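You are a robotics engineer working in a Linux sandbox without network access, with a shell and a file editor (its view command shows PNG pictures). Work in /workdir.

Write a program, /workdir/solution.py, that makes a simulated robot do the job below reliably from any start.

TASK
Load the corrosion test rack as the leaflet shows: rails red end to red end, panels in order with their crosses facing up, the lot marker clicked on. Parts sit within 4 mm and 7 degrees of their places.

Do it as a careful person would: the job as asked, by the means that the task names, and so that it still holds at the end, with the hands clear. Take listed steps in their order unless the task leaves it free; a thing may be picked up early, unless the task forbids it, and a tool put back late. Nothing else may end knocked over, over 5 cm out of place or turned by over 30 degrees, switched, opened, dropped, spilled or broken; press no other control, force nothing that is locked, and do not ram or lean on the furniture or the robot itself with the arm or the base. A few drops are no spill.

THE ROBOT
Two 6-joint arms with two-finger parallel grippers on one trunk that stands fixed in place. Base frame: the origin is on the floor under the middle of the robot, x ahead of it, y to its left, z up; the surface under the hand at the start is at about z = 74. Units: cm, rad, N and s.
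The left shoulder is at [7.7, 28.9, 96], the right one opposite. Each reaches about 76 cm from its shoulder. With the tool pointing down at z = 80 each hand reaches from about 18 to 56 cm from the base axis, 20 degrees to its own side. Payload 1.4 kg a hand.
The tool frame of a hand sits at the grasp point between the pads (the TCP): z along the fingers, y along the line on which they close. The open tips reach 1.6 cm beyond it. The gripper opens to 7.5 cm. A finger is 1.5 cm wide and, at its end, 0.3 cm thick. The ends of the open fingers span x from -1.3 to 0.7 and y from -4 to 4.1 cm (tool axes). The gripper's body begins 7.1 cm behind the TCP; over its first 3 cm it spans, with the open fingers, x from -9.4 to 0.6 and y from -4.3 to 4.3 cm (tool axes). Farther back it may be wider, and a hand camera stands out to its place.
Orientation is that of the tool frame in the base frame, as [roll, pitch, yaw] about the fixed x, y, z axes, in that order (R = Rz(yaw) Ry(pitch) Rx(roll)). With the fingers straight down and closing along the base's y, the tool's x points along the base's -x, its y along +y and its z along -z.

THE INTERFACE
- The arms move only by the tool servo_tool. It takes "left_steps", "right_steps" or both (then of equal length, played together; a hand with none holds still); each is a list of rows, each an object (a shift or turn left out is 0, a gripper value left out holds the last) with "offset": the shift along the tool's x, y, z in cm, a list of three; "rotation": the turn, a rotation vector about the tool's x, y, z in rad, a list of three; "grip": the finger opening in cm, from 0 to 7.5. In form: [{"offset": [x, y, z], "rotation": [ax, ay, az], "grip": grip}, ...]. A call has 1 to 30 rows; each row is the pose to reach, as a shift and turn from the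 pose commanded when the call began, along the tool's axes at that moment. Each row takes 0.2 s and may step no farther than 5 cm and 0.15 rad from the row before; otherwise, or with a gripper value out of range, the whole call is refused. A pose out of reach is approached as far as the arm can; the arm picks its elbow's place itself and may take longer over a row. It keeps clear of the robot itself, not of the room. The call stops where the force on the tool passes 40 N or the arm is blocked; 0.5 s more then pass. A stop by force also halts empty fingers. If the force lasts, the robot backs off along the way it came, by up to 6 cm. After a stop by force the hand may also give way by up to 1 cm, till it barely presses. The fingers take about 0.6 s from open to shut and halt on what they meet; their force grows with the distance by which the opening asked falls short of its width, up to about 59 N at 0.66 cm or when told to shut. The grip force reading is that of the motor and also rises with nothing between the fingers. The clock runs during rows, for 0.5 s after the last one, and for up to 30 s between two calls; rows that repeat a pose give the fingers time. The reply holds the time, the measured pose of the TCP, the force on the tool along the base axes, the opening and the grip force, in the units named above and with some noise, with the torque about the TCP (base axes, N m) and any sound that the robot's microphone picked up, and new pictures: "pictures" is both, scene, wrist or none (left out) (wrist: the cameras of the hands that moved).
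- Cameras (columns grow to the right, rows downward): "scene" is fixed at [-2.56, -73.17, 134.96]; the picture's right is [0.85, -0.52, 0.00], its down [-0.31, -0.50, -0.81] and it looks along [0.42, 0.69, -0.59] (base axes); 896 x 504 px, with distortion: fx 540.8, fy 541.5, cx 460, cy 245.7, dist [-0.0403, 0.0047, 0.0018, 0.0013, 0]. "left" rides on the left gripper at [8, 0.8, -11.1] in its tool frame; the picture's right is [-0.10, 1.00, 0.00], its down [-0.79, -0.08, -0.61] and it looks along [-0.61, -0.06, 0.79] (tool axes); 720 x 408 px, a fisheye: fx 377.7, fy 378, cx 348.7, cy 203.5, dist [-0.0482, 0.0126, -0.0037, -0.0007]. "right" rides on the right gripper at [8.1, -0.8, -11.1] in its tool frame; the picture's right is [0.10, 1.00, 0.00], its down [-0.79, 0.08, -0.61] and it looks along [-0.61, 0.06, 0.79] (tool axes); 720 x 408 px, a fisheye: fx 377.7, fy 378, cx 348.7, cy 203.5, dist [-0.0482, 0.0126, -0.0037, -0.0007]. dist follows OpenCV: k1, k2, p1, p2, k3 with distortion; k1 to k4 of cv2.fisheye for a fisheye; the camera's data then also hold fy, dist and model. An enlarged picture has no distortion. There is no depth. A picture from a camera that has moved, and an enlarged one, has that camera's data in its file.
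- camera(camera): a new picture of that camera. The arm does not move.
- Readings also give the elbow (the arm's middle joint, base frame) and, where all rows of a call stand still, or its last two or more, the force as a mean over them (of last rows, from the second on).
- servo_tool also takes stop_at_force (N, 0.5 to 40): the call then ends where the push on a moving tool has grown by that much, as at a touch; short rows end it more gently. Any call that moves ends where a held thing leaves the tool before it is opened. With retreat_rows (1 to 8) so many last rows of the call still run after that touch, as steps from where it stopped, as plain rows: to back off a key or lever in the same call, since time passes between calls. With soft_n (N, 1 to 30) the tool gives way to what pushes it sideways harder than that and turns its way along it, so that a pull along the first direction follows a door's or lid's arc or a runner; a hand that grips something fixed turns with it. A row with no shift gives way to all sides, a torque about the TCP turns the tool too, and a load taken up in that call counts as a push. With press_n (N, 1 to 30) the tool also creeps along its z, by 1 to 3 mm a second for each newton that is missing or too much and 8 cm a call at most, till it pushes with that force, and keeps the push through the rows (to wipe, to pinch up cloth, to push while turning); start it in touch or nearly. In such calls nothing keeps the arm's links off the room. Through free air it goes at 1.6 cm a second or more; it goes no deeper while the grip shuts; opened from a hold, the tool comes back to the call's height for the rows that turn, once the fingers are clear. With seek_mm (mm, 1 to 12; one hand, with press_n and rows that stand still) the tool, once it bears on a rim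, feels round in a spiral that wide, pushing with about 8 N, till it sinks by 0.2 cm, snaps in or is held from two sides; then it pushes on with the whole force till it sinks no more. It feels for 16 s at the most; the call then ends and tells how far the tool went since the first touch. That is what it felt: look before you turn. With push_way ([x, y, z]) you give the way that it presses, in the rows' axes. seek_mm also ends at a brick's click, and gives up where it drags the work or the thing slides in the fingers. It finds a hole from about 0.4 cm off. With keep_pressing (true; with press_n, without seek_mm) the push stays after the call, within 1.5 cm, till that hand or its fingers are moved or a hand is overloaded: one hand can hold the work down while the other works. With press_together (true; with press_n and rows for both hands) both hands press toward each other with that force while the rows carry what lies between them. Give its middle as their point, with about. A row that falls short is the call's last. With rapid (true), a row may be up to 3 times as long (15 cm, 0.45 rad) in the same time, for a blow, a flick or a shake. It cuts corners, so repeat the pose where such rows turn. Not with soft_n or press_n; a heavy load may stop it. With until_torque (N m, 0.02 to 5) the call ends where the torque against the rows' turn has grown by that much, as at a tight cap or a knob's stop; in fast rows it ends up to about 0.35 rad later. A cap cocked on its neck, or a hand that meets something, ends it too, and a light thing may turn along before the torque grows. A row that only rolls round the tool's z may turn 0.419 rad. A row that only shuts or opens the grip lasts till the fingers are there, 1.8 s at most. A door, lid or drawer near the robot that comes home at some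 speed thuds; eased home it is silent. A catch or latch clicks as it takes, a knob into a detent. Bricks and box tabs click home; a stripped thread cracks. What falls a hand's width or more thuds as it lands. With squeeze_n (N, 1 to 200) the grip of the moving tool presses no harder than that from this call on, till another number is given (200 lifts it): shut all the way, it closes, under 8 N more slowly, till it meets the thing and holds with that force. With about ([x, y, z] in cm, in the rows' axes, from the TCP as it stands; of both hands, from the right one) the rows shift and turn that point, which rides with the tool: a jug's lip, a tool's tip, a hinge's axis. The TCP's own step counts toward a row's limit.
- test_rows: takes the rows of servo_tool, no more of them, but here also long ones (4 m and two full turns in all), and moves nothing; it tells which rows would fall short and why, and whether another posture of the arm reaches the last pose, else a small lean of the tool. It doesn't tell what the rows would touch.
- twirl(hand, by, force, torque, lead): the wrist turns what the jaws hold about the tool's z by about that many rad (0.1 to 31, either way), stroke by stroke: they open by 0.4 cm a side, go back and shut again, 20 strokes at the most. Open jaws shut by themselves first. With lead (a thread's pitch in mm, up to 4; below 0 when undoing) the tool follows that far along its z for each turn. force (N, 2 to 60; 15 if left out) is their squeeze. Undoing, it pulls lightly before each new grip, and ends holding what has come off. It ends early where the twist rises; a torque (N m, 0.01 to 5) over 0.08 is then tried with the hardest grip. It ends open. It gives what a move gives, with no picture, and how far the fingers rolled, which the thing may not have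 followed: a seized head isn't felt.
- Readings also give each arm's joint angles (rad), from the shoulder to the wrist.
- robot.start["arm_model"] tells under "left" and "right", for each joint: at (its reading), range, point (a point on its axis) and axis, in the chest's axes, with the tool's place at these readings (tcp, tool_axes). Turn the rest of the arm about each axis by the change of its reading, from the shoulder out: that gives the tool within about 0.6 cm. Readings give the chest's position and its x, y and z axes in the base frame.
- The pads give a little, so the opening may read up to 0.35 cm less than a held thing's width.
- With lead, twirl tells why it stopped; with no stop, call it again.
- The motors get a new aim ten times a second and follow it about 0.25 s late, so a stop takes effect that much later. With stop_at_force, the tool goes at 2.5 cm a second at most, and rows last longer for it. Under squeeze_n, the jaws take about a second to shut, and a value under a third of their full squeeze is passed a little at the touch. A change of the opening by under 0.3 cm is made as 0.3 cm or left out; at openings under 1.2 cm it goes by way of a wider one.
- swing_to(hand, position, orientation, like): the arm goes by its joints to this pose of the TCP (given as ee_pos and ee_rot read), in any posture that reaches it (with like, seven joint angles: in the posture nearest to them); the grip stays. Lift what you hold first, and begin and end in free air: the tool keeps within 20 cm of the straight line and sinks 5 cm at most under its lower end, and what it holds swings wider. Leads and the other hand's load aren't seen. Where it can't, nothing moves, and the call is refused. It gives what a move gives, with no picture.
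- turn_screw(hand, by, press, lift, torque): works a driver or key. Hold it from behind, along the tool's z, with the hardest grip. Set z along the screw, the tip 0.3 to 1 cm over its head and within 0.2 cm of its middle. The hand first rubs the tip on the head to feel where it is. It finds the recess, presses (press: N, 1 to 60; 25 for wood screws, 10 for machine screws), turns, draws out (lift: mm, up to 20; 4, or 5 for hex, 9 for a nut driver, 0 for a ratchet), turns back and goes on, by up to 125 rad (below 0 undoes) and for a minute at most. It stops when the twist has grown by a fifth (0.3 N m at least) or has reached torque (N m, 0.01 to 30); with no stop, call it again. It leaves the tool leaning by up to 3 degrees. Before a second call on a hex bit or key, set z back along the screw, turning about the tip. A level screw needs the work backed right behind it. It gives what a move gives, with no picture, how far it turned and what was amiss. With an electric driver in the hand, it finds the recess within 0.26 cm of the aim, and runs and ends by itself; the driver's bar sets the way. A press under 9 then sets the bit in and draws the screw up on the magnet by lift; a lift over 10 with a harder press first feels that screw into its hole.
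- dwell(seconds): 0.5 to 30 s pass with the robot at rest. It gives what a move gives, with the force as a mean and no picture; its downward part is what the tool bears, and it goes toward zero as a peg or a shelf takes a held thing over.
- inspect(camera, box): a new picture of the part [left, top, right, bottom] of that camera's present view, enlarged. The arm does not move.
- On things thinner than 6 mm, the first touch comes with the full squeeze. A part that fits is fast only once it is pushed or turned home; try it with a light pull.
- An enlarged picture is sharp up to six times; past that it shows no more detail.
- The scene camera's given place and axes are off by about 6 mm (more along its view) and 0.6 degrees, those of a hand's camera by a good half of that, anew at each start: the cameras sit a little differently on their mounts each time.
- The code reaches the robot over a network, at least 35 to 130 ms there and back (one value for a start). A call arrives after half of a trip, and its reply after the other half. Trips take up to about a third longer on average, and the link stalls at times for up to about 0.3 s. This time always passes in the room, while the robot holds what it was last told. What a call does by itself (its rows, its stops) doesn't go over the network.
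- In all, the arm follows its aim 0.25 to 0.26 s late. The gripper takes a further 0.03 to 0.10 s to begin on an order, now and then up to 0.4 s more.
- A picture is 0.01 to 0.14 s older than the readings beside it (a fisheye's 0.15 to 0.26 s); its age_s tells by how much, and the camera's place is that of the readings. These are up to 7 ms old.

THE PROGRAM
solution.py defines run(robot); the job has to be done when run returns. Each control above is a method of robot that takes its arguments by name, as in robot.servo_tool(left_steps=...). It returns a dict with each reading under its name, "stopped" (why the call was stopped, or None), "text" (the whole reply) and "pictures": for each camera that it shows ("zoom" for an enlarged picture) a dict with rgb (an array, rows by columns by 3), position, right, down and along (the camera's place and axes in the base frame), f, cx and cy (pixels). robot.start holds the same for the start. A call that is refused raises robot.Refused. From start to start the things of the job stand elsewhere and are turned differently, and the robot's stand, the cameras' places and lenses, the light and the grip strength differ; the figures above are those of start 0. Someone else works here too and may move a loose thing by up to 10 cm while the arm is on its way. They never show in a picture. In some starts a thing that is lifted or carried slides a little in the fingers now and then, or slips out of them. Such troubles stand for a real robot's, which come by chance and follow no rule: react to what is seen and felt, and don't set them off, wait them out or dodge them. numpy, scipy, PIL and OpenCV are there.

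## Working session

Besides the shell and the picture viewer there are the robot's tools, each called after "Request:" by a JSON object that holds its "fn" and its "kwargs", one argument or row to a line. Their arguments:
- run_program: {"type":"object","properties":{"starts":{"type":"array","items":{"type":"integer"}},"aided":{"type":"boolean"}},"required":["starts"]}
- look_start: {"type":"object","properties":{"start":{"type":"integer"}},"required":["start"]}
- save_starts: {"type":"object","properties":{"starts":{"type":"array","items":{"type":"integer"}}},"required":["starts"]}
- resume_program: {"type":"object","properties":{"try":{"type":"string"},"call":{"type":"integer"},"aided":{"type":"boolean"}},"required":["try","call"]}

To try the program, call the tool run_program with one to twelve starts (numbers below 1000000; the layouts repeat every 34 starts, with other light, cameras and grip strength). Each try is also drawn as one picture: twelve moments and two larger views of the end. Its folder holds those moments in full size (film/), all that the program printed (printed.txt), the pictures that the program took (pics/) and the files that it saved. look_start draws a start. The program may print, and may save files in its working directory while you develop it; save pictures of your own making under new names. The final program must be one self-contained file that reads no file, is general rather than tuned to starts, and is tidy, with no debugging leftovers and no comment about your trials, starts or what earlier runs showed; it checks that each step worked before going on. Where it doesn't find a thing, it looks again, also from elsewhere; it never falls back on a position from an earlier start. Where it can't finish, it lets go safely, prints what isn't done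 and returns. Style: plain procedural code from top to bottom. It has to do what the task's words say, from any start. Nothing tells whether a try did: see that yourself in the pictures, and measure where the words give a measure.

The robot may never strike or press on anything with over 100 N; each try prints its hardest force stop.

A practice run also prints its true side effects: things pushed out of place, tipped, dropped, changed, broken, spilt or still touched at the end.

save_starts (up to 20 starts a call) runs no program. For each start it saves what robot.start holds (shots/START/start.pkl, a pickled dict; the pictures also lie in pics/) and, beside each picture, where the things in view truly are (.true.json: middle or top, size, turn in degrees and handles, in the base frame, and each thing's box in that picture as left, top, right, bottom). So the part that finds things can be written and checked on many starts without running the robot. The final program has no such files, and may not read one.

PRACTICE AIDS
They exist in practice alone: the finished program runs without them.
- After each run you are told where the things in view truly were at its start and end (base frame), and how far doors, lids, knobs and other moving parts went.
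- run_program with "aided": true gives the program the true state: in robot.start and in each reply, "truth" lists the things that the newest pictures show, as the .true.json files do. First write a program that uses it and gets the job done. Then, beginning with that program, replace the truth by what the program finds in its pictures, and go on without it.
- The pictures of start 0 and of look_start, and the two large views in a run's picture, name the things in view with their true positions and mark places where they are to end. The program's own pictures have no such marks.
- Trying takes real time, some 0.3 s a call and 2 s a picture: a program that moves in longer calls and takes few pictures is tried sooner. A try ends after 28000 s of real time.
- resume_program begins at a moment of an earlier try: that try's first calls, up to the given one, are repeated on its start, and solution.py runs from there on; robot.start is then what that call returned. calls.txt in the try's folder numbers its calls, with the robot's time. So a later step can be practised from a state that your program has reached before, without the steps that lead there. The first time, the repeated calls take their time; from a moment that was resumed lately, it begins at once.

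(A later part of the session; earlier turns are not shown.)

Request:
{"fn": "run_program", "kwargs": {
  "starts": [2,1,4,5]
}}

```text
start 2: the program ran to its end; ended at 126 s after 74 calls; force stops 0; side effects: none; picture: runs/013_start2/film.png
truly, at the start (base frame, cm): panel rack base middle [42.2, -19.2, 77.4], turned -89.0 degrees; slotted rail middle [32.7, -19.3, 76.7], turned -89.0 degrees; slotted rail middle [51.7, -19.2, 76.7], turned 91.0 degrees; zinc plated test panel middle [43.5, -46.2, 78.9], turned -179.0 degrees; copper plated test panel middle [50.0, -0.2, 78.9], turned 1.0 degrees; black oxide test panel middle [50.4, -38.2, 78.9], turned -179.0 degrees; blue painted test panel middle [43.0, 7.8, 78.9], turned -179.0 degrees; yellow painted test panel middle [36.4, -38.3, 78.9], turned 1.0 degrees; green painted test panel middle [36.0, -0.3, 78.9], turned -179.0 degrees; lot marker middle [28.5, -39.3, 76.1], turned 97.0 degrees; corrosion test kit board middle [40.2, -19.3, 75.3], turned -89.0 degrees; yellow banana plug middle [50.2, 32.0, 74.6], turned -90.0 degrees; yellow banana plug middle [50.2, 28.0, 74.6], turned -90.0 degrees; red banana plug middle [50.2, 23.5, 74.6], turned -90.0 degrees; red banana plug middle [50.2, 19.5, 74.6], turned -90.0 degrees; leaflet middle [71.0, -10.9, 87.3], turned -85.0 degrees
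truly, at the end (base frame, cm): panel rack base middle [42.3, -19.7, 77.4], turned -89.0 degrees; slotted rail middle [32.7, -19.3, 76.7], turned -89.0 degrees; slotted rail middle [51.7, -19.2, 76.7], turned 91.0 degrees; zinc plated test panel middle [43.5, -46.2, 78.9], turned -179.0 degrees; copper plated test panel middle [50.0, -0.2, 78.9], turned 1.0 degrees; black oxide test panel middle [50.4, -38.2, 78.9], turned -179.0 degrees; blue painted test panel middle [43.0, 7.8, 78.9], turned -179.0 degrees; yellow painted test panel middle [36.4, -38.3, 78.9], turned 1.0 degrees; green painted test panel middle [36.0, -0.3, 78.9], turned -179.0 degrees; lot marker middle [42.5, -31.2, 80.0], turned 107.0 degrees; yellow banana plug middle [50.2, 32.0, 74.6], turned -90.0 degrees

start 1: the program ran to its end; ended at 133 s after 80 calls; force stops 0; side effects: none; picture: runs/013_start1/film.png
truly, at the start (base frame, cm): panel rack base middle [47.4, -9.0, 77.4], turned -91.0 degrees; slotted rail middle [37.9, -8.9, 76.7], turned -91.0 degrees; slotted rail middle [56.9, -9.1, 76.7], turned 89.0 degrees; zinc plated test panel middle [48.1, -36.0, 78.9], turned 179.0 degrees; copper plated test panel middle [55.6, 9.9, 78.9], turned -1.0 degrees; black oxide test panel middle [55.2, -28.1, 78.9], turned 179.0 degrees; blue painted test panel middle [48.7, 18.0, 78.9], turned 179.0 degrees; yellow painted test panel middle [41.2, -27.9, 78.9], turned -1.0 degrees; green painted test panel middle [41.6, 10.1, 78.9], turned 179.0 degrees; lot marker middle [43.9, -34.7, 76.1], turned 103.0 degrees; yellow banana plug middle [55.2, 42.0, 74.6], turned -90.0 degrees; yellow banana plug middle [55.2, 38.0, 74.6], turned -90.0 degrees; red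 banana plug middle [55.2, 33.5, 74.6], turned -90.0 degrees; black banana plug middle [55.2, -47.5, 74.6], turned -90.0 degrees; black banana plug middle [55.2, -51.5, 74.6], turned -90.0 degrees; red banana plug middle [55.2, 29.5, 74.6], turned -90.0 degrees
truly, at the end (base frame, cm): panel rack base middle [47.5, -9.1, 77.4], turned -90.0 degrees; slotted rail middle [37.9, -8.9, 76.7], turned -91.0 degrees; slotted rail middle [56.9, -9.1, 76.7], turned 89.0 degrees; zinc plated test panel middle [48.2, -36.0, 79.0], turned 179.0 degrees; copper plated test panel middle [55.6, 9.9, 78.9], turned -1.0 degrees; black oxide test panel middle [55.2, -28.1, 78.9], turned 179.0 degrees; blue painted test panel middle [48.7, 18.0, 78.9], turned 179.0 degrees; yellow painted test panel middle [41.2, -27.9, 78.9], turned -1.0 degrees; green painted test panel middle [41.6, 10.1, 78.9], turned 179.0 degrees; lot marker middle [47.6, -20.5, 80.0], turned 132.0 degrees; yellow banana plug middle [55.2, 42.0, 74.6], turned -90.0 degrees; yellow banana plug middle [55.2, 38.0, 74.6], turned -90.0 degrees

start 4: the program ran to its end; ended at 186 s after 129 calls; force stops 4, the hardest at 44 N; side effects: corrosion marker is still touched; picture: runs/013_start4/film.png
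truly, at the start (base frame, cm): panel rack base middle [36.7, -19.0, 77.4], turned -90.0 degrees; slotted rail middle [27.2, -19.0, 76.7], turned -90.0 degrees; slotted rail middle [46.2, -19.0, 76.7], turned 90.0 degrees; zinc plated test panel middle [37.8, -46.0, 78.9], turned -180.0 degrees; copper plated test panel middle [44.6, 0.0, 78.9], turned 0.0 degrees; black oxide test panel middle [44.8, -38.0, 78.9], turned -180.0 degrees; blue painted test panel middle [37.6, 8.0, 78.9], turned -180.0 degrees; yellow painted test panel middle [30.8, -38.0, 78.9], turned 0.0 degrees; green painted test panel middle [30.6, 0.0, 78.9], turned -180.0 degrees; lot marker middle [25.0, -45.2, 76.1], turned 155.0 degrees; corrosion test kit board middle [34.7, -19.0, 75.3], turned -90.0 degrees; red banana plug middle [45.2, 19.5, 74.6], turned -90.0 degrees; red banana plug middle [45.2, 23.5, 74.6], turned -90.0 degrees; leaflet middle [65.3, -17.3, 87.3], turned -82.0 degrees; yellow banana plug middle [45.2, 28.0, 74.6], turned -90.0 degrees; yellow banana plug middle [45.2, 32.0, 74.6], turned -90.0 degrees
truly, at the end (base frame, cm): panel rack base middle [36.6, -20.0, 77.4], turned -90.0 degrees; slotted rail middle [27.2, -19.1, 76.7], turned -90.0 degrees; slotted rail middle [46.2, -19.0, 76.7], turned 90.0 degrees; zinc plated test panel middle [37.8, -46.0, 78.9], turned -180.0 degrees; copper plated test panel middle [44.6, 0.0, 78.9], turned 0.0 degrees; black oxide test panel middle [44.8, -38.0, 78.9], turned -180.0 degrees; blue painted test panel middle [37.6, 8.0, 78.9], turned -180.0 degrees; yellow painted test panel middle [30.8, -38.0, 78.9], turned 0.0 degrees; green painted test panel middle [30.6, 0.0, 78.9], turned -180.0 degrees; lot marker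 middle [36.3, -31.4, 82.9], turned 94.0 degrees; corrosion test kit board middle [34.7, -19.0, 75.3], turned -90.0 degrees; black banana plug middle [45.2, -57.5, 74.6], turned -90.0 degrees; leaflet middle [65.3, -17.3, 87.3], turned -82.0 degrees; black banana plug middle [45.2, -61.5, 74.6], turned -90.0 degrees; green banana plug middle [45.2, -66.0, 74.6], turned -90.0 degrees; black test lead middle [60.6, -59.5, 74.3]
setback marker the marker did not go in
setback marker the marker did not go in
setback marker the marker did not go in
setback marker the marker did not go in
Not done: marker the marker did not go in

start 5: the program ran to its end; ended at 102 s after 57 calls; force stops 0; side effects: none; picture: runs/013_start5/film.png
truly, at the start (base frame, cm): panel rack base middle [42.2, -8.7, 77.4], turned -89.0 degrees; slotted rail middle [35.6, -10.8, 76.7], turned 95.0 degrees; slotted rail middle [51.7, -8.4, 76.7], turned 91.0 degrees; zinc plated test panel middle [43.9, -35.6, 78.9], turned -179.0 degrees; copper plated test panel middle [49.8, 10.5, 78.9], turned 1.0 degrees; black oxide test panel middle [50.7, -27.5, 78.9], turned -179.0 degrees; blue painted test panel middle [42.6, 18.4, 78.9], turned -179.0 degrees; yellow painted test panel middle [36.7, -27.8, 78.9], turned 1.0 degrees; green painted test panel middle [35.8, 10.2, 78.9], turned -179.0 degrees; lot marker middle [29.5, -34.6, 76.1], turned -53.0 degrees; corrosion test kit board middle [40.2, -8.7, 75.3], turned -89.0 degrees; red banana plug middle [50.2, 29.5, 74.6], turned -90.0 degrees; red banana plug middle [50.2, 33.5, 74.6], turned -90.0 degrees; yellow banana plug middle [50.2, 38.0, 74.6], turned -90.0 degrees; leaflet middle [71.7, -14.6,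 87.3], turned -91.0 degrees; yellow banana plug middle [50.2, 42.0, 74.6], turned -90.0 degrees
truly, at the end (base frame, cm): panel rack base middle [42.3, -8.5, 77.4], turned -88.0 degrees; slotted rail middle [35.6, -10.8, 76.7], turned 95.0 degrees; slotted rail middle [51.7, -8.4, 76.7], turned 91.0 degrees; zinc plated test panel middle [43.9, -35.6, 78.9], turned -179.0 degrees; copper plated test panel middle [49.8, 10.5, 78.9], turned 1.0 degrees; black oxide test panel middle [50.7, -27.5, 78.9], turned -179.0 degrees; blue painted test panel middle [42.6, 18.4, 78.9], turned -179.0 degrees; yellow painted test panel middle [36.7, -27.8, 78.9], turned 1.0 degrees; green painted test panel middle [35.8, 10.2, 78.9], turned -179.0 degrees; lot marker middle [42.6, -19.9, 80.0], turned -121.0 degrees; yellow banana plug middle [50.2, 42.0, 74.6], turned -90.0 degrees; yellow banana plug middle [50.2, 38.0, 74.6], turned -90.0 degrees; red banana plug middle [50.2, 33.5, 74.6], turned -90.0 degrees
```

```bash
cd /workdir; for r in runs/013*; do echo $r; grep snap $r/log.txt | tail -1; stat -c '%y' $r/log.txt $r/solution.py; grep "STEP\|SET\|inserted\|seat check\|stage [2-5]\|TEXT" $r/log.txt | head -14 | cut -c1-220; done
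```

```text
runs/013_start1
 122.1  snap 23 look right cpu 25.56 wall 182.91
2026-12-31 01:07:42.756694614 +0000
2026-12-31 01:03:28.047846849 +0000
  30.0 STEP marker pick right 4.27 1.8 [ 0.88  0.   -0.47 -0.72  0.    0.53]
  55.5 STEP marker rest right 3.82 None 
  71.7 STEP marker pick right 0.58 1.8 [ 0.62  0.   -0.79 -0.5   0.    0.79]
  90.5 STEP marker place right 0.27 None 
 101.9 stage 2 [ 0.07 -0.07 -0.02] [-0.08  0.13 -0.18] error 0.1
 105.5 stage 3 [-0.02 -0.04  0.12] [-0.17  0.13 -0.1 ] error 0.05
 116.8 inserted [-0.03 -0.01  0.22] [ 0.26 -2.01 -0.32]
 122.1 seat check marker [0.72] [48] [ 0.02 -0.    0.02] [-0.01  0.06  0.  ]
runs/013_start2
 115.7  snap 19 look right cpu 22.78 wall 171.65
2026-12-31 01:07:25.067949252 +0000
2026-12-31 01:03:28.047846849 +0000
  28.9 STEP marker pick right 4.19 1.8 [ 1.    0.   -0.   -0.81  0.    0.15]
  50.4 STEP marker rest right 3.85 None 
  64.2 STEP marker pick right 0.58 1.8 [ 0.62  0.   -0.79 -0.5   0.    0.79]
  85.6 STEP marker place right 0.24 None 
  99.5 stage 2 [ 0.03  0.03 -0.03] [-0.16  0.12  0.11] error 0.04
 110.5 inserted [-0.02  0.    0.16] [ 0.29 -1.35 -0.54]
 115.7 seat check marker [0.68] [48] [0.02 0.   0.02] [-0.05  0.03 -0.  ]
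runs/013_start4
 183.0  snap 34 look right cpu 26.81 wall 338.2
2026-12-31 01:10:11.177987859 +0000
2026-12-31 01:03:28.258827073 +0000
  30.7 STEP marker pick right 4.44 1.8 [ 1.    0.   -0.   -1.11  0.    0.15]
  52.4 STEP marker rest right 3.94 None 
  67.3 STEP marker pick right 0.79 1.8 [ 0.72  0.   -0.69 -0.58  0.    0.71]
  86.5 STEP marker place right 0.33 None 
 102.2 stage 2 [-0.03  0.03 -0.  ] [-0.23  0.02  0.17] error 0.04
 111.0   servo right 4  F [-0.6  2.4 16.8] op 1.66 lag [-0.14 -0.17  2.28 -2.8   0.55  0.2 ] TEXT stops so far: 1, the hardest at 43 N | stopped in row 5 (right hand): the force on the tool passed its limit at 43 N (the 
 112.5   servo right 3  F [-2.4  5.  21.8] op 1.66 lag [-0.09 -0.19  0.53 -1.73  0.14  0.21] TEXT stops so far: 1, the hardest at 43 N
 112.5 inserted [ 0.   -0.    0.75] [-0.75 -1.81  0.57]
 115.4   servo right 8  F [ 0.5  0.5 -2. ] op 1.66 lag [-0.08 -0.05 -0.78  0.87  0.34  0.14] TEXT stops so far: 1, the hardest at 43 N
 115.4 SETBACK the marker did not go in
 115.4 STEP marker place right 0.36 None 
 116.8   servo right 2  F [-0.5  0.8 -1.7] op 1.66 lag [-0.07 -0.04 -0.59  0.44  0.34 -0.15] TEXT stops so far: 1, the hardest at 43 N
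 118.9   servo right 4  F [0.1 0.9 0.7] op 1.66 lag [-0.07 -0.07 -0.44  0.82  0.25 -0.25] TEXT stops so far: 1, the hardest at 43 N
 120.8   servo right 1  F [-1.9 -1.7  1.5] op 1.66 lag [-0.06 -0.02 -0.26  0.25  0.39  0.07] TEXT stops so far: 1, the hardest at 43 N
runs/013_start5
  94.6  snap 14 look right cpu 22.09 wall 131.56
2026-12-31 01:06:48.619947509 +0000
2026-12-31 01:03:28.400472865 +0000
  33.0 STEP marker pick right 0.77 1.8 [ 0.88  0.   -0.47 -0.98  0.    0.67]
  54.9 STEP marker place right 0.18 None 
  70.3 stage 2 [-0.04  0.1  -0.07] [ 0.08 -0.26 -0.3 ] error 0.11
  74.2 stage 3 [0.06 0.07 0.05] [-0.08  0.22  0.23] error 0.09
  77.9 stage 4 [-0.04 -0.03  0.02] [ 0.03 -0.05  0.09] error 0.05
  89.1 inserted [0.11 0.02 0.2 ] [-0.36 -0.52  0.28]
  94.6 seat check marker [0.68] [69] [ 0.02 -0.    0.12] [ 0.01 -0.22  0.05]
```

```bash
cd /workdir && for s in 2 1 5 4; do echo == $s; awk '/stage [2-5]/{b=""} {b=b"\n"$0} /inserted/{print b; exit}' runs/013_start$s/log.txt | grep -v "^[a-z]\|snap\|locate\|PRESS\|^$" | cut -c1-330; done; grep -il "click\|sound\|heard" runs/013*/log.txt; sed -n '/PRESS/,+14p' runs/013_start2/log.txt | tail -16 | cut -c1-200
```

```text
== 2
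  99.5 stage 2 [ 0.03  0.03 -0.03] [-0.16  0.12  0.11] error 0.04
 101.3   servo right 2  F [-0.3  0.2  0.5] op 1.69 lag [ 0.06 -0.01  0.12  0.11 -0.06  0.08]
 102.5   servo right 2  F [-0.2 -0.4  1.6] op 1.69 lag [ 0.04  0.02  0.13 -0.06  0.08  0.25]
 103.7   servo right 2  F [-0.1 -0.3  3.2] op 1.69 lag [ 0.01 -0.06  0.2  -0.21  0.14  0.14]
 105.3   servo right 4  F [-1.7 -0.8  6.3] op 1.69 lag [ 0.13 -0.25  0.61 -1.52 -0.49  0.12]
 106.9   servo right 4  F [-1.1  2.5  9. ] op 1.69 lag [ 0.22 -0.39  0.97 -2.83 -0.89  0.27]
 108.5   servo right 4  F [-1.   3.7 11.1] op 1.69 lag [ 0.3  -0.61  1.39 -4.05 -1.39  0.3 ]
 110.5   servo right 6  F [ 0.4  0.2 -1.8] op 1.69 lag [ 0.11 -0.32  0.2  -1.36 -0.67 -0.11]
 110.5   match marker edges 0.67 0.67 48 colours 0.96 45 [-0.  0.  0. -0. -0.  0.]
 110.5   hold marker [ 0.17 -0.   -0.07 -0.    0.65 -0.  ]
 110.5   match base edges 0.58 0.78 64 colours 1.0 12 [ 0.09 -0.5   0.   -0.23 -0.07  0.31]
 110.5 inserted [-0.02  0.    0.16] [ 0.29 -1.35 -0.54]
== 1
 105.5 stage 3 [-0.02 -0.04  0.12] [-0.17  0.13 -0.1 ] error 0.05
 107.2   servo right 2  F [-0.9 -1.8  0.9] op 1.66 lag [ 0.09 -0.    0.04  0.01  0.07 -0.09]
 108.6   servo right 3  F [0.9 0.3 1.3] op 1.66 lag [ 0.05 -0.08 -0.1  -0.03 -0.   -0.18]
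 110.0   servo right 3  F [-3.4 -2.1  2.6] op 1.66 lag [ 0.12 -0.19  0.19 -0.95 -0.7   0.17]
 111.6   servo right 4  F [-2.8 -1.   5.8] op 1.66 lag [ 0.27 -0.28  0.59 -1.55 -1.03  0.14]
 113.2   servo right 4  F [-1.2  1.7  9.1] op 1.66 lag [ 0.35 -0.36  0.97 -2.43 -1.76  0.36]
 114.8   servo right 4  F [-8.  -1.7 17.5] op 1.66 lag [ 0.34 -0.38  1.4  -2.53 -1.62  0.28]
 116.8   servo right 6  F [ 0.4  0.8 -1.5] op 1.66 lag [ 0.28 -0.21  0.2  -1.58 -1.2   0.24]
 116.8   match marker edges 0.68 0.68 48 colours 0.93 46 [-0. -0.  0.  0.  0.  0.]
 116.8   hold marker [ 0.15 -0.   -0.1  -0.01  0.59 -0.  ]
 116.8   match base edges 0.72 0.74 135 colours 1.0 13 [ 0.14 -0.12  0.   -0.01  0.    0.64]
 116.8 inserted [-0.03 -0.01  0.22] [ 0.26 -2.01 -0.32]
== 5
  77.9 stage 4 [-0.04 -0.03  0.02] [ 0.03 -0.05  0.09] error 0.05
  79.7   servo right 2  F [-0.2 -0.8  3. ] op 1.69 lag [ 0.03  0.06  0.    0.08 -0.12 -0.06]
  80.9   servo right 2  F [-1.7  0.5  1.3] op 1.69 lag [-0.    0.04  0.02  0.21 -0.02  0.05]
  82.2   servo right 2  F [-0.5 -0.7  2.2] op 1.69 lag [ 0.01  0.03  0.18  0.14 -0.2   0.01]
  83.8   servo right 4  F [-1.4 -1.   7.2] op 1.69 lag [ 0.31  0.28  0.54  0.96 -1.35  0.55]
  85.4   servo right 4  F [-2.2 -2.1  9.1] op 1.69 lag [ 0.51  0.41  0.93  1.65 -2.1   1.11]
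  87.1   servo right 4  F [-2.9 -2.4 10.7] op 1.69 lag [ 0.75  0.58  1.35  2.2  -3.28  1.68]
  89.1   servo right 6  F [-0.3  0.3 -1.6] op 1.69 lag [ 0.16  0.23  0.18  0.46 -0.61  0.36]
  89.1   match marker edges 0.69 0.69 70 colours 0.94 87 [-0.   -0.    0.01 -0.01  0.01  0.  ]
  89.1   hold marker [ 0.08 -0.    0.03  0.01 -0.02 -0.01]
  89.1   match base edges 0.72 0.6 220 colours 1.0 28 [ 0.06  0.1   0.    0.07 -0.    0.25]
  89.1 inserted [0.11 0.02 0.2 ] [-0.36 -0.52  0.28]
== 4
 102.2 stage 2 [-0.03  0.03 -0.  ] [-0.23  0.02  0.17] error 0.04
 103.9   servo right 2  F [-1.1 -0.2  1.3] op 1.66 lag [ 0.03 -0.02  0.08  0.02  0.17  0.03]
 105.2   servo right 2  F [-0.8  1.2  1.6] op 1.66 lag [ 0.05  0.   -0.05 -0.01  0.32  0.01]
 106.4   servo right 2  F [-1.8  0.7 13.4] op 1.66 lag [ 0.05 -0.05  0.35 -0.11  0.29  0.03]
 107.8   servo right 3  F [-1.5  1.5 22.9] op 1.66 lag [ 0.07 -0.02  0.85 -0.91 -0.02  0.17]
 109.5   servo right 4  F [-3.6  3.1 29.4] op 1.66 lag [-0.16 -0.17  1.13 -1.45  0.6   0.07]
 111.0   servo right 4  F [-0.6  2.4 16.8] op 1.66 lag [-0.14 -0.17  2.28 -2.8   0.55  0.2 ] TEXT stops so far: 1, the hardest at 43 N | stopped in row 5 (right hand): the force on the tool passed its limit at 43 N (the readings are from after the stop); the commanded pose is now the measured one
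 112.5   servo right 3  F [-2.4  5.  21.8] op 1.66 lag [-0.09 -0.19  0.53 -1.73  0.14  0.21] TEXT stops so far: 1, the hardest at 43 N
 112.5   match marker edges 0.58 0.6 71 colours 0.96 51 [ 0.   -0.   -0.01  0.02 -0.   -0.  ]
 112.5   hold marker [ 0.05 -0.01  0.11 -0.01 -0.26 -0.01]
 112.5   match base edges 0.74 0.75 88 colours 1.0 5 [-0.02 -0.13  0.   -0.   -0.   -0.26]
 112.5 inserted [ 0.   -0.    0.75] [-0.75 -1.81  0.57]
right_gripper_force: 50.2
 108.5 PRESS time: 108.5
left_ee_pos: [21.23, 54.85, 98.65]
left_ee_rot: [3.138, 0.015, -2.162]
left_wrist_force: [-0.6, 0.3, -1.1]
left_wrist_torque: [0.02, -0.02, -0.02]
left_opening: 7.5
left_gripper_force: 0.0
left_joint angles: [-1.014, 0.227, 0.0, 1.543, 1.356, 1.573, -0.035]
left_elbow: [10.18, 36.82, 121.71]
right_ee_pos: [42.3, -30.57, 80.38]
right_ee_rot: [-3.117, -0.728, -1.311]
right_wrist_force: [-1.0, 3.7, 11.1]
right_wrist_torque: [0.09, 0.08, 0.0]
right_opening: 1.69
right_gripper_force: 50.5
```

```bash
cd /workdir; ls; ls src dev runs; wc -l src/*.py; cat build.py; cat src/10_head.py src/20_shapes.py
```

```text
build.py
dev
lay.py
layouts.txt
lg
my
pics
runs
shots
sn
solution.py
src
start0
dev:
bundle.py
cal1.py
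cal2.py
cal3.py
cal4.py
cal5.py
cal6.py
cal7.py
dbg.py
e1.py
e2.py
e3.py
ed.py
eng0.py
explib.py
explib2.py
geom.py
kin.py
ld.py
lib.py
mock0.py
mont.py
o1.py
slab.py
t1.py
t10.py
t2.py
t3.py
t4.py
t5.py
t6.py
t7.py
t8.py
t9.py
x1.py
x2.py

runs:
003_start26
004_start26
005_start29
006_start10
006_start14
006_start25
006_start32
007_start14
007_start25
008_start14
008_start25
009_start14
010_start2
011_start2
012_start1
012_start2
013_start1
013_start2
013_start4
013_start5

src:
10_head.py
20_shapes.py
30_arm.py
40_motion.py
50_vision.py
60_find.py
70_plan.py
75_look.py
80_job.py
   83 src/10_head.py
  119 src/20_shapes.py
  146 src/30_arm.py
  196 src/40_motion.py
  222 src/50_vision.py
  307 src/60_find.py
  269 src/70_plan.py
  205 src/75_look.py
  225 src/80_job.py
 1772 total
import glob,sys,re
mode=sys.argv[1] if len(sys.argv)>1 else 'dbg'
src=''.join(open(f).read() for f in sorted(glob.glob('/workdir/src/*.py')))
if mode=='final': src=''.join(l for l in src.splitlines(True) if '#DBG' not in l)
else: src+='\n'+open('/workdir/dev/dbg.py').read()+''.join('\n'+open(f).read() for f in sys.argv[2:])
compile(src,'solution.py','exec')
open('/workdir/solution.py','w').write(src);print(len(src.splitlines()),'lines')
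"""Loads the corrosion test rack: two rails, six panels and the lot marker.

The program keeps a 3-D model of the kit and fits its edges to the pictures. That tells where
the things lie, where a hand truly is and how a part sits in the fingers. Grasps and paths are
chosen against the same model. Lengths are in cm; a pose is a 4 x 4 matrix.
"""
import cv2
import numpy as np
from numpy.linalg import inv, norm
from scipy.optimize import linear_sum_assignment
from scipy.spatial import ConvexHull
from scipy.spatial.transform import Rotation

HANDS = ('left', 'right')
OTHER = {'left': 'right', 'right': 'left'}
PANELS = ('zinc', 'copper', 'black', 'blue', 'yellow', 'green')  # from the red end, as in the leaflet
RAILS = ('first rail', 'second rail')
ORDER = RAILS + PANELS + ('marker',)
TABLE_Z, BOARD_Z = 74.0, 75.2
X, Y, Z = np.eye(3)

STATE = {}   # the robot, the scene camera and other things that are learned as the job goes on
ARMS = {}    # for each hand: its readings, what it holds and how far the readings are off
THINGS = {}  # for each thing that has been found: its kind, its pose and the hand that holds it
CACHE = {}
RANDOM = np.random.default_rng(0)


# ---------------------------------------------------------------- poses

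def frame(shift=(0, 0, 0), turn=(0, 0, 0)):
    """A pose from a shift and a rotation vector; either may be a stack."""
    shift, turn = np.broadcast_arrays(np.asarray(shift, float), np.asarray(turn, float))
    pose = np.zeros(shift.shape[:-1] + (4, 4))
    pose[..., :3, :3] = Rotation.from_rotvec(turn.reshape(-1, 3).copy()).as_matrix().reshape(shift.shape + (3,))
    pose[..., :3, 3] = shift
    pose[..., 3, 3] = 1
    return pose


def from_axes(y, z, origin):
    pose = np.eye(4)
    pose[:3] = np.column_stack([np.cross(y, z), y, z, origin])
    return pose


def turn_of(pose):
    return Rotation.from_matrix(pose[..., :3, :3].reshape(-1, 3, 3)).as_rotvec().reshape(pose.shape[:-2] + (3,))


def apply(pose, points):
    return np.asarray(points, float) @ np.swapaxes(pose[..., :3, :3], -1, -2) + pose[..., None, :3, 3]


def shifted(pose, shift):
    return frame(shift) @ pose


def moved(pose, change):
    """The pose after a shift and a turn about its own origin, both in base axes."""
    new = frame(turn=change[..., 3:]) @ pose
    new[..., :3, 3] = pose[..., :3, 3] + change[..., :3]
    return new


def change_of(old, new):
    return np.concatenate([new[..., :3, 3] - old[..., :3, 3], turn_of(new @ inv(old))], -1)


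def apart(one, other):
    """The distance and the angle between two poses."""
    change = change_of(one, other)
    return norm(change[..., :3], axis=-1), norm(change[..., 3:], axis=-1)


def unit(vectors):
    return vectors / np.maximum(norm(vectors, axis=-1, keepdims=True), 1e-9)


def cached(key, make):
    if key not in CACHE:
        CACHE[key] = make()
    return CACHE[key]


# ---------------------------------------------------------------- shapes
# A shape is a list of convex solids, each with its paint. Base and rail have their red end at -x,
# a panel has its cross at +x, and the marker has its hole at -z.

LEAN = np.radians(20)
SLOTS = -7.381 + 2.897 * np.arange(6)  # along a rail, at its top
SLOT_FLOOR, RACK_FLOOR, RACK_TOP, PEG_X = 1.34, 1.55, 3.4, 11.4
PANEL_HOLDERS = ((3, -27), (10, 19), (10, -19), (3, 27), (-4, -19), (-4, 19))  # on the board
RAIL_HOLDERS = (-7.5, 11.5)
FINGER = ((1.46, -0.67, 0.54, 0.0, 0.29), (-1.24, -2.93, 0.65, 0.06, 0.74), (-5.5, -7.24, 0.6, 0.45, 2.5))


def block(x0, x1, y0, y1, z0, z1):
    return [(x, y, z) for x in (x0, x1) for y in (y0, y1) for z in (z0, z1)]


def lathe(x, y, rings, sides=16):
    return [(x + r * np.cos(a), y + r * np.sin(a), z) for r, z in rings for a in np.arange(sides) * 2 * np.pi / sides]


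def holder_solids(x, y, outer, inner, height):
    walls = [block(x + s * inner[0], x + s * outer[0], y - outer[1], y + outer[1], 0, height) for s in (-1, 1)]
    walls += [block(x - inner[0], x + inner[0], y + s * inner[1], y + s * outer[1], 0, height) for s in (-1, 1)]
    return [(wall, 'white') for wall in walls]


def board_solids():
    solids = [(block(-16, 16, -35, 35, TABLE_Z - BOARD_Z, 0), 'wood')]
    for x, y in PANEL_HOLDERS:
        solids += holder_solids(x, y, (0.703, 3.103), (0.178, 2.56), 1.42)
    for x in RAIL_HOLDERS:
        solids += holder_solids(x, 0, (0.882, 10.48), (0.469, 10.07), 0.72)
    return solids


def base_solids():
    low, top, edge = RACK_FLOOR, RACK_TOP, RACK_TOP - 0.15
    teeth = [[(t * y, z) for t in (-1, 1) for y, z in ((1.063, low), (1.063, edge), (0.92, top))]]
    teeth += [[(t * y, z) for y, z in ((3.275, low), (3.275, top), (2.08, top), (1.937, edge), (1.937, low))]
              for t in (-1, 1)]
    solids = [(block(-12.467, 12.467, -3.275, 3.275, 0.95, low), 'grey'),
              (lathe(PEG_X, 0, ((0.4, top), (0.4, 4.3), (0.3, 4.4))), 'grey')]
    for s, paint in ((-1, 'red'), (1, 'grey')):
        solids.append((block(s * 10.067, s * 12.467, -3.275, 3.275, low, top), paint))
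        solids += [([(s * x, y, z) for x in (9.186, 10.067) for y, z in tooth], paint) for tooth in teeth]
        solids.append((block(-9.186, 9.186, s * 2.778, s * 3.275, low, top), 'grey'))
        solids += [(lathe(s * 11.43, y, ((0.77, 0), (0.77, 0.95)), 12), 'grey') for y in (-2.42, 2.42)]
    return solids


def rail_solids():
    def wall(slot, side):
        return [(slot + (3 - z) * np.tan(LEAN) + side * half, z) for half, z in ((0.2, SLOT_FLOOR), (0.2, 2.84), (0.33, 3))]

    starts = [[(-10, SLOT_FLOOR), (-10, 3)]] + [wall(slot, 1) for slot in SLOTS]
    ends = [wall(slot, -1) for slot in SLOTS] + [[(10, SLOT_FLOOR), (10, 3)]]
    teeth = [[(x, y, z) for x, z in start + end for y in (-0.4, 0.4)] for start, end in zip(starts, ends)]
    return [(teeth[0], 'red')] + [(solid, 'white') for solid in teeth[1:] + [block(-10, 10, -0.4, 0.4, 0, SLOT_FLOOR)]]


def finger_solids(opening):
    solids = []
    for s in (-1, 1):
        cuts = [block(x0, x1, s * (opening / 2 + y0), s * (opening / 2 + y1), z, z)[::2] for z, x0, x1, y0, y1 in FINGER]
        solids += [(cuts[0] + cuts[1], 'dark'), (cuts[1] + cuts[2], 'dark')]
    return solids


def palm_solids(opening):
    roots = [block(-9.4, 0.9, s * (opening / 2 - 0.1), s * (opening / 2 + 2.7), -7.2, -5.4) for s in (-1, 1)]
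    return [(solid, 'dark') for solid in roots + [block(-9.4, 0.6, -5, 5, -10, -6.7)]]


SOLIDS = {
    'board': board_solids,
    'base': base_solids,
    'rail': rail_solids,
    'fingers': finger_solids,
    'palm': palm_solids,
    'panel': lambda: [(block(-0.15, 0.15, -2.5, 2.5, 0, 7.5), 'coat')],
    'marker': lambda: [(lathe(0, 0, ((0.84, -1.3), (0.9, -1.24), (0.9, 1.24), (0.84, 1.3)), 24), 'orange')],
    'leaflet': lambda: [([(x + d, y, z) for x, z in ((0, 0), (14.6, 26.5)) for d in (0, 0.2) for y in (-21, 21)], 'paper')],
    'chest': lambda: [(block(-7.7, 17, -43.5, 43.5, 80, 86), 'dark'), (lathe(-5, 0, ((3, 86), (3, 170)), 8), 'dark')],
    'link': lambda length, radius: [(lathe(0, 0, ((radius, -radius), (radius, length + radius)), 8), 'dark')],
}


def shape(kind, *sizes):
    """The solids of a kind of thing as sets of planes, and points along their edges."""
    def make():
        solids, points, ways = [], [], []
        for corners, paint in SOLIDS[kind](*sizes):
            corners = np.array(corners, float)
            hull = ConvexHull(corners)
            same = np.abs(hull.equations[:, None] - hull.equations).max(-1) < 1e-3
            planes = hull.equations[~np.tril(same, -1).any(1)]
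            middle = corners.mean(0)
            solids.append(dict(planes=planes, paint=paint, middle=middle, radius=norm(corners - middle, axis=1).max()))
            corners = corners[hull.vertices]
            on = (np.abs(corners @ planes[:, :3].T + planes[:, 3]) < 2e-3).astype(int)
            for a, b in corners[np.argwhere(np.triu(on @ on.T >= 2, 1))]:
                length = norm(b - a)
                count = max(1, int(length / (0.22 * max(1, np.sqrt(length / 5)))))
                points += [a + (b - a) * (k + 0.5) / count for k in range(count)]
                ways += [(b - a) / length] * count
        return dict(solids=solids, points=np.array(points), ways=np.array(ways))
    return cached(('shape', kind) + sizes, make)


def seat_pose(name, side=1):
    """Where a part belongs, in the frame of the base."""
    if name in RAILS:
        return frame((0, 1.5 * side, RACK_FLOOR))
    if name in PANELS:
        foot = SLOT_FLOOR + 0.05
        return frame((SLOTS[PANELS.index(name)] + (3 - foot) * np.tan(LEAN), 0, RACK_FLOOR + foot), -LEAN * Y)
    return frame((PEG_X, 0, RACK_TOP + 1.3))
```

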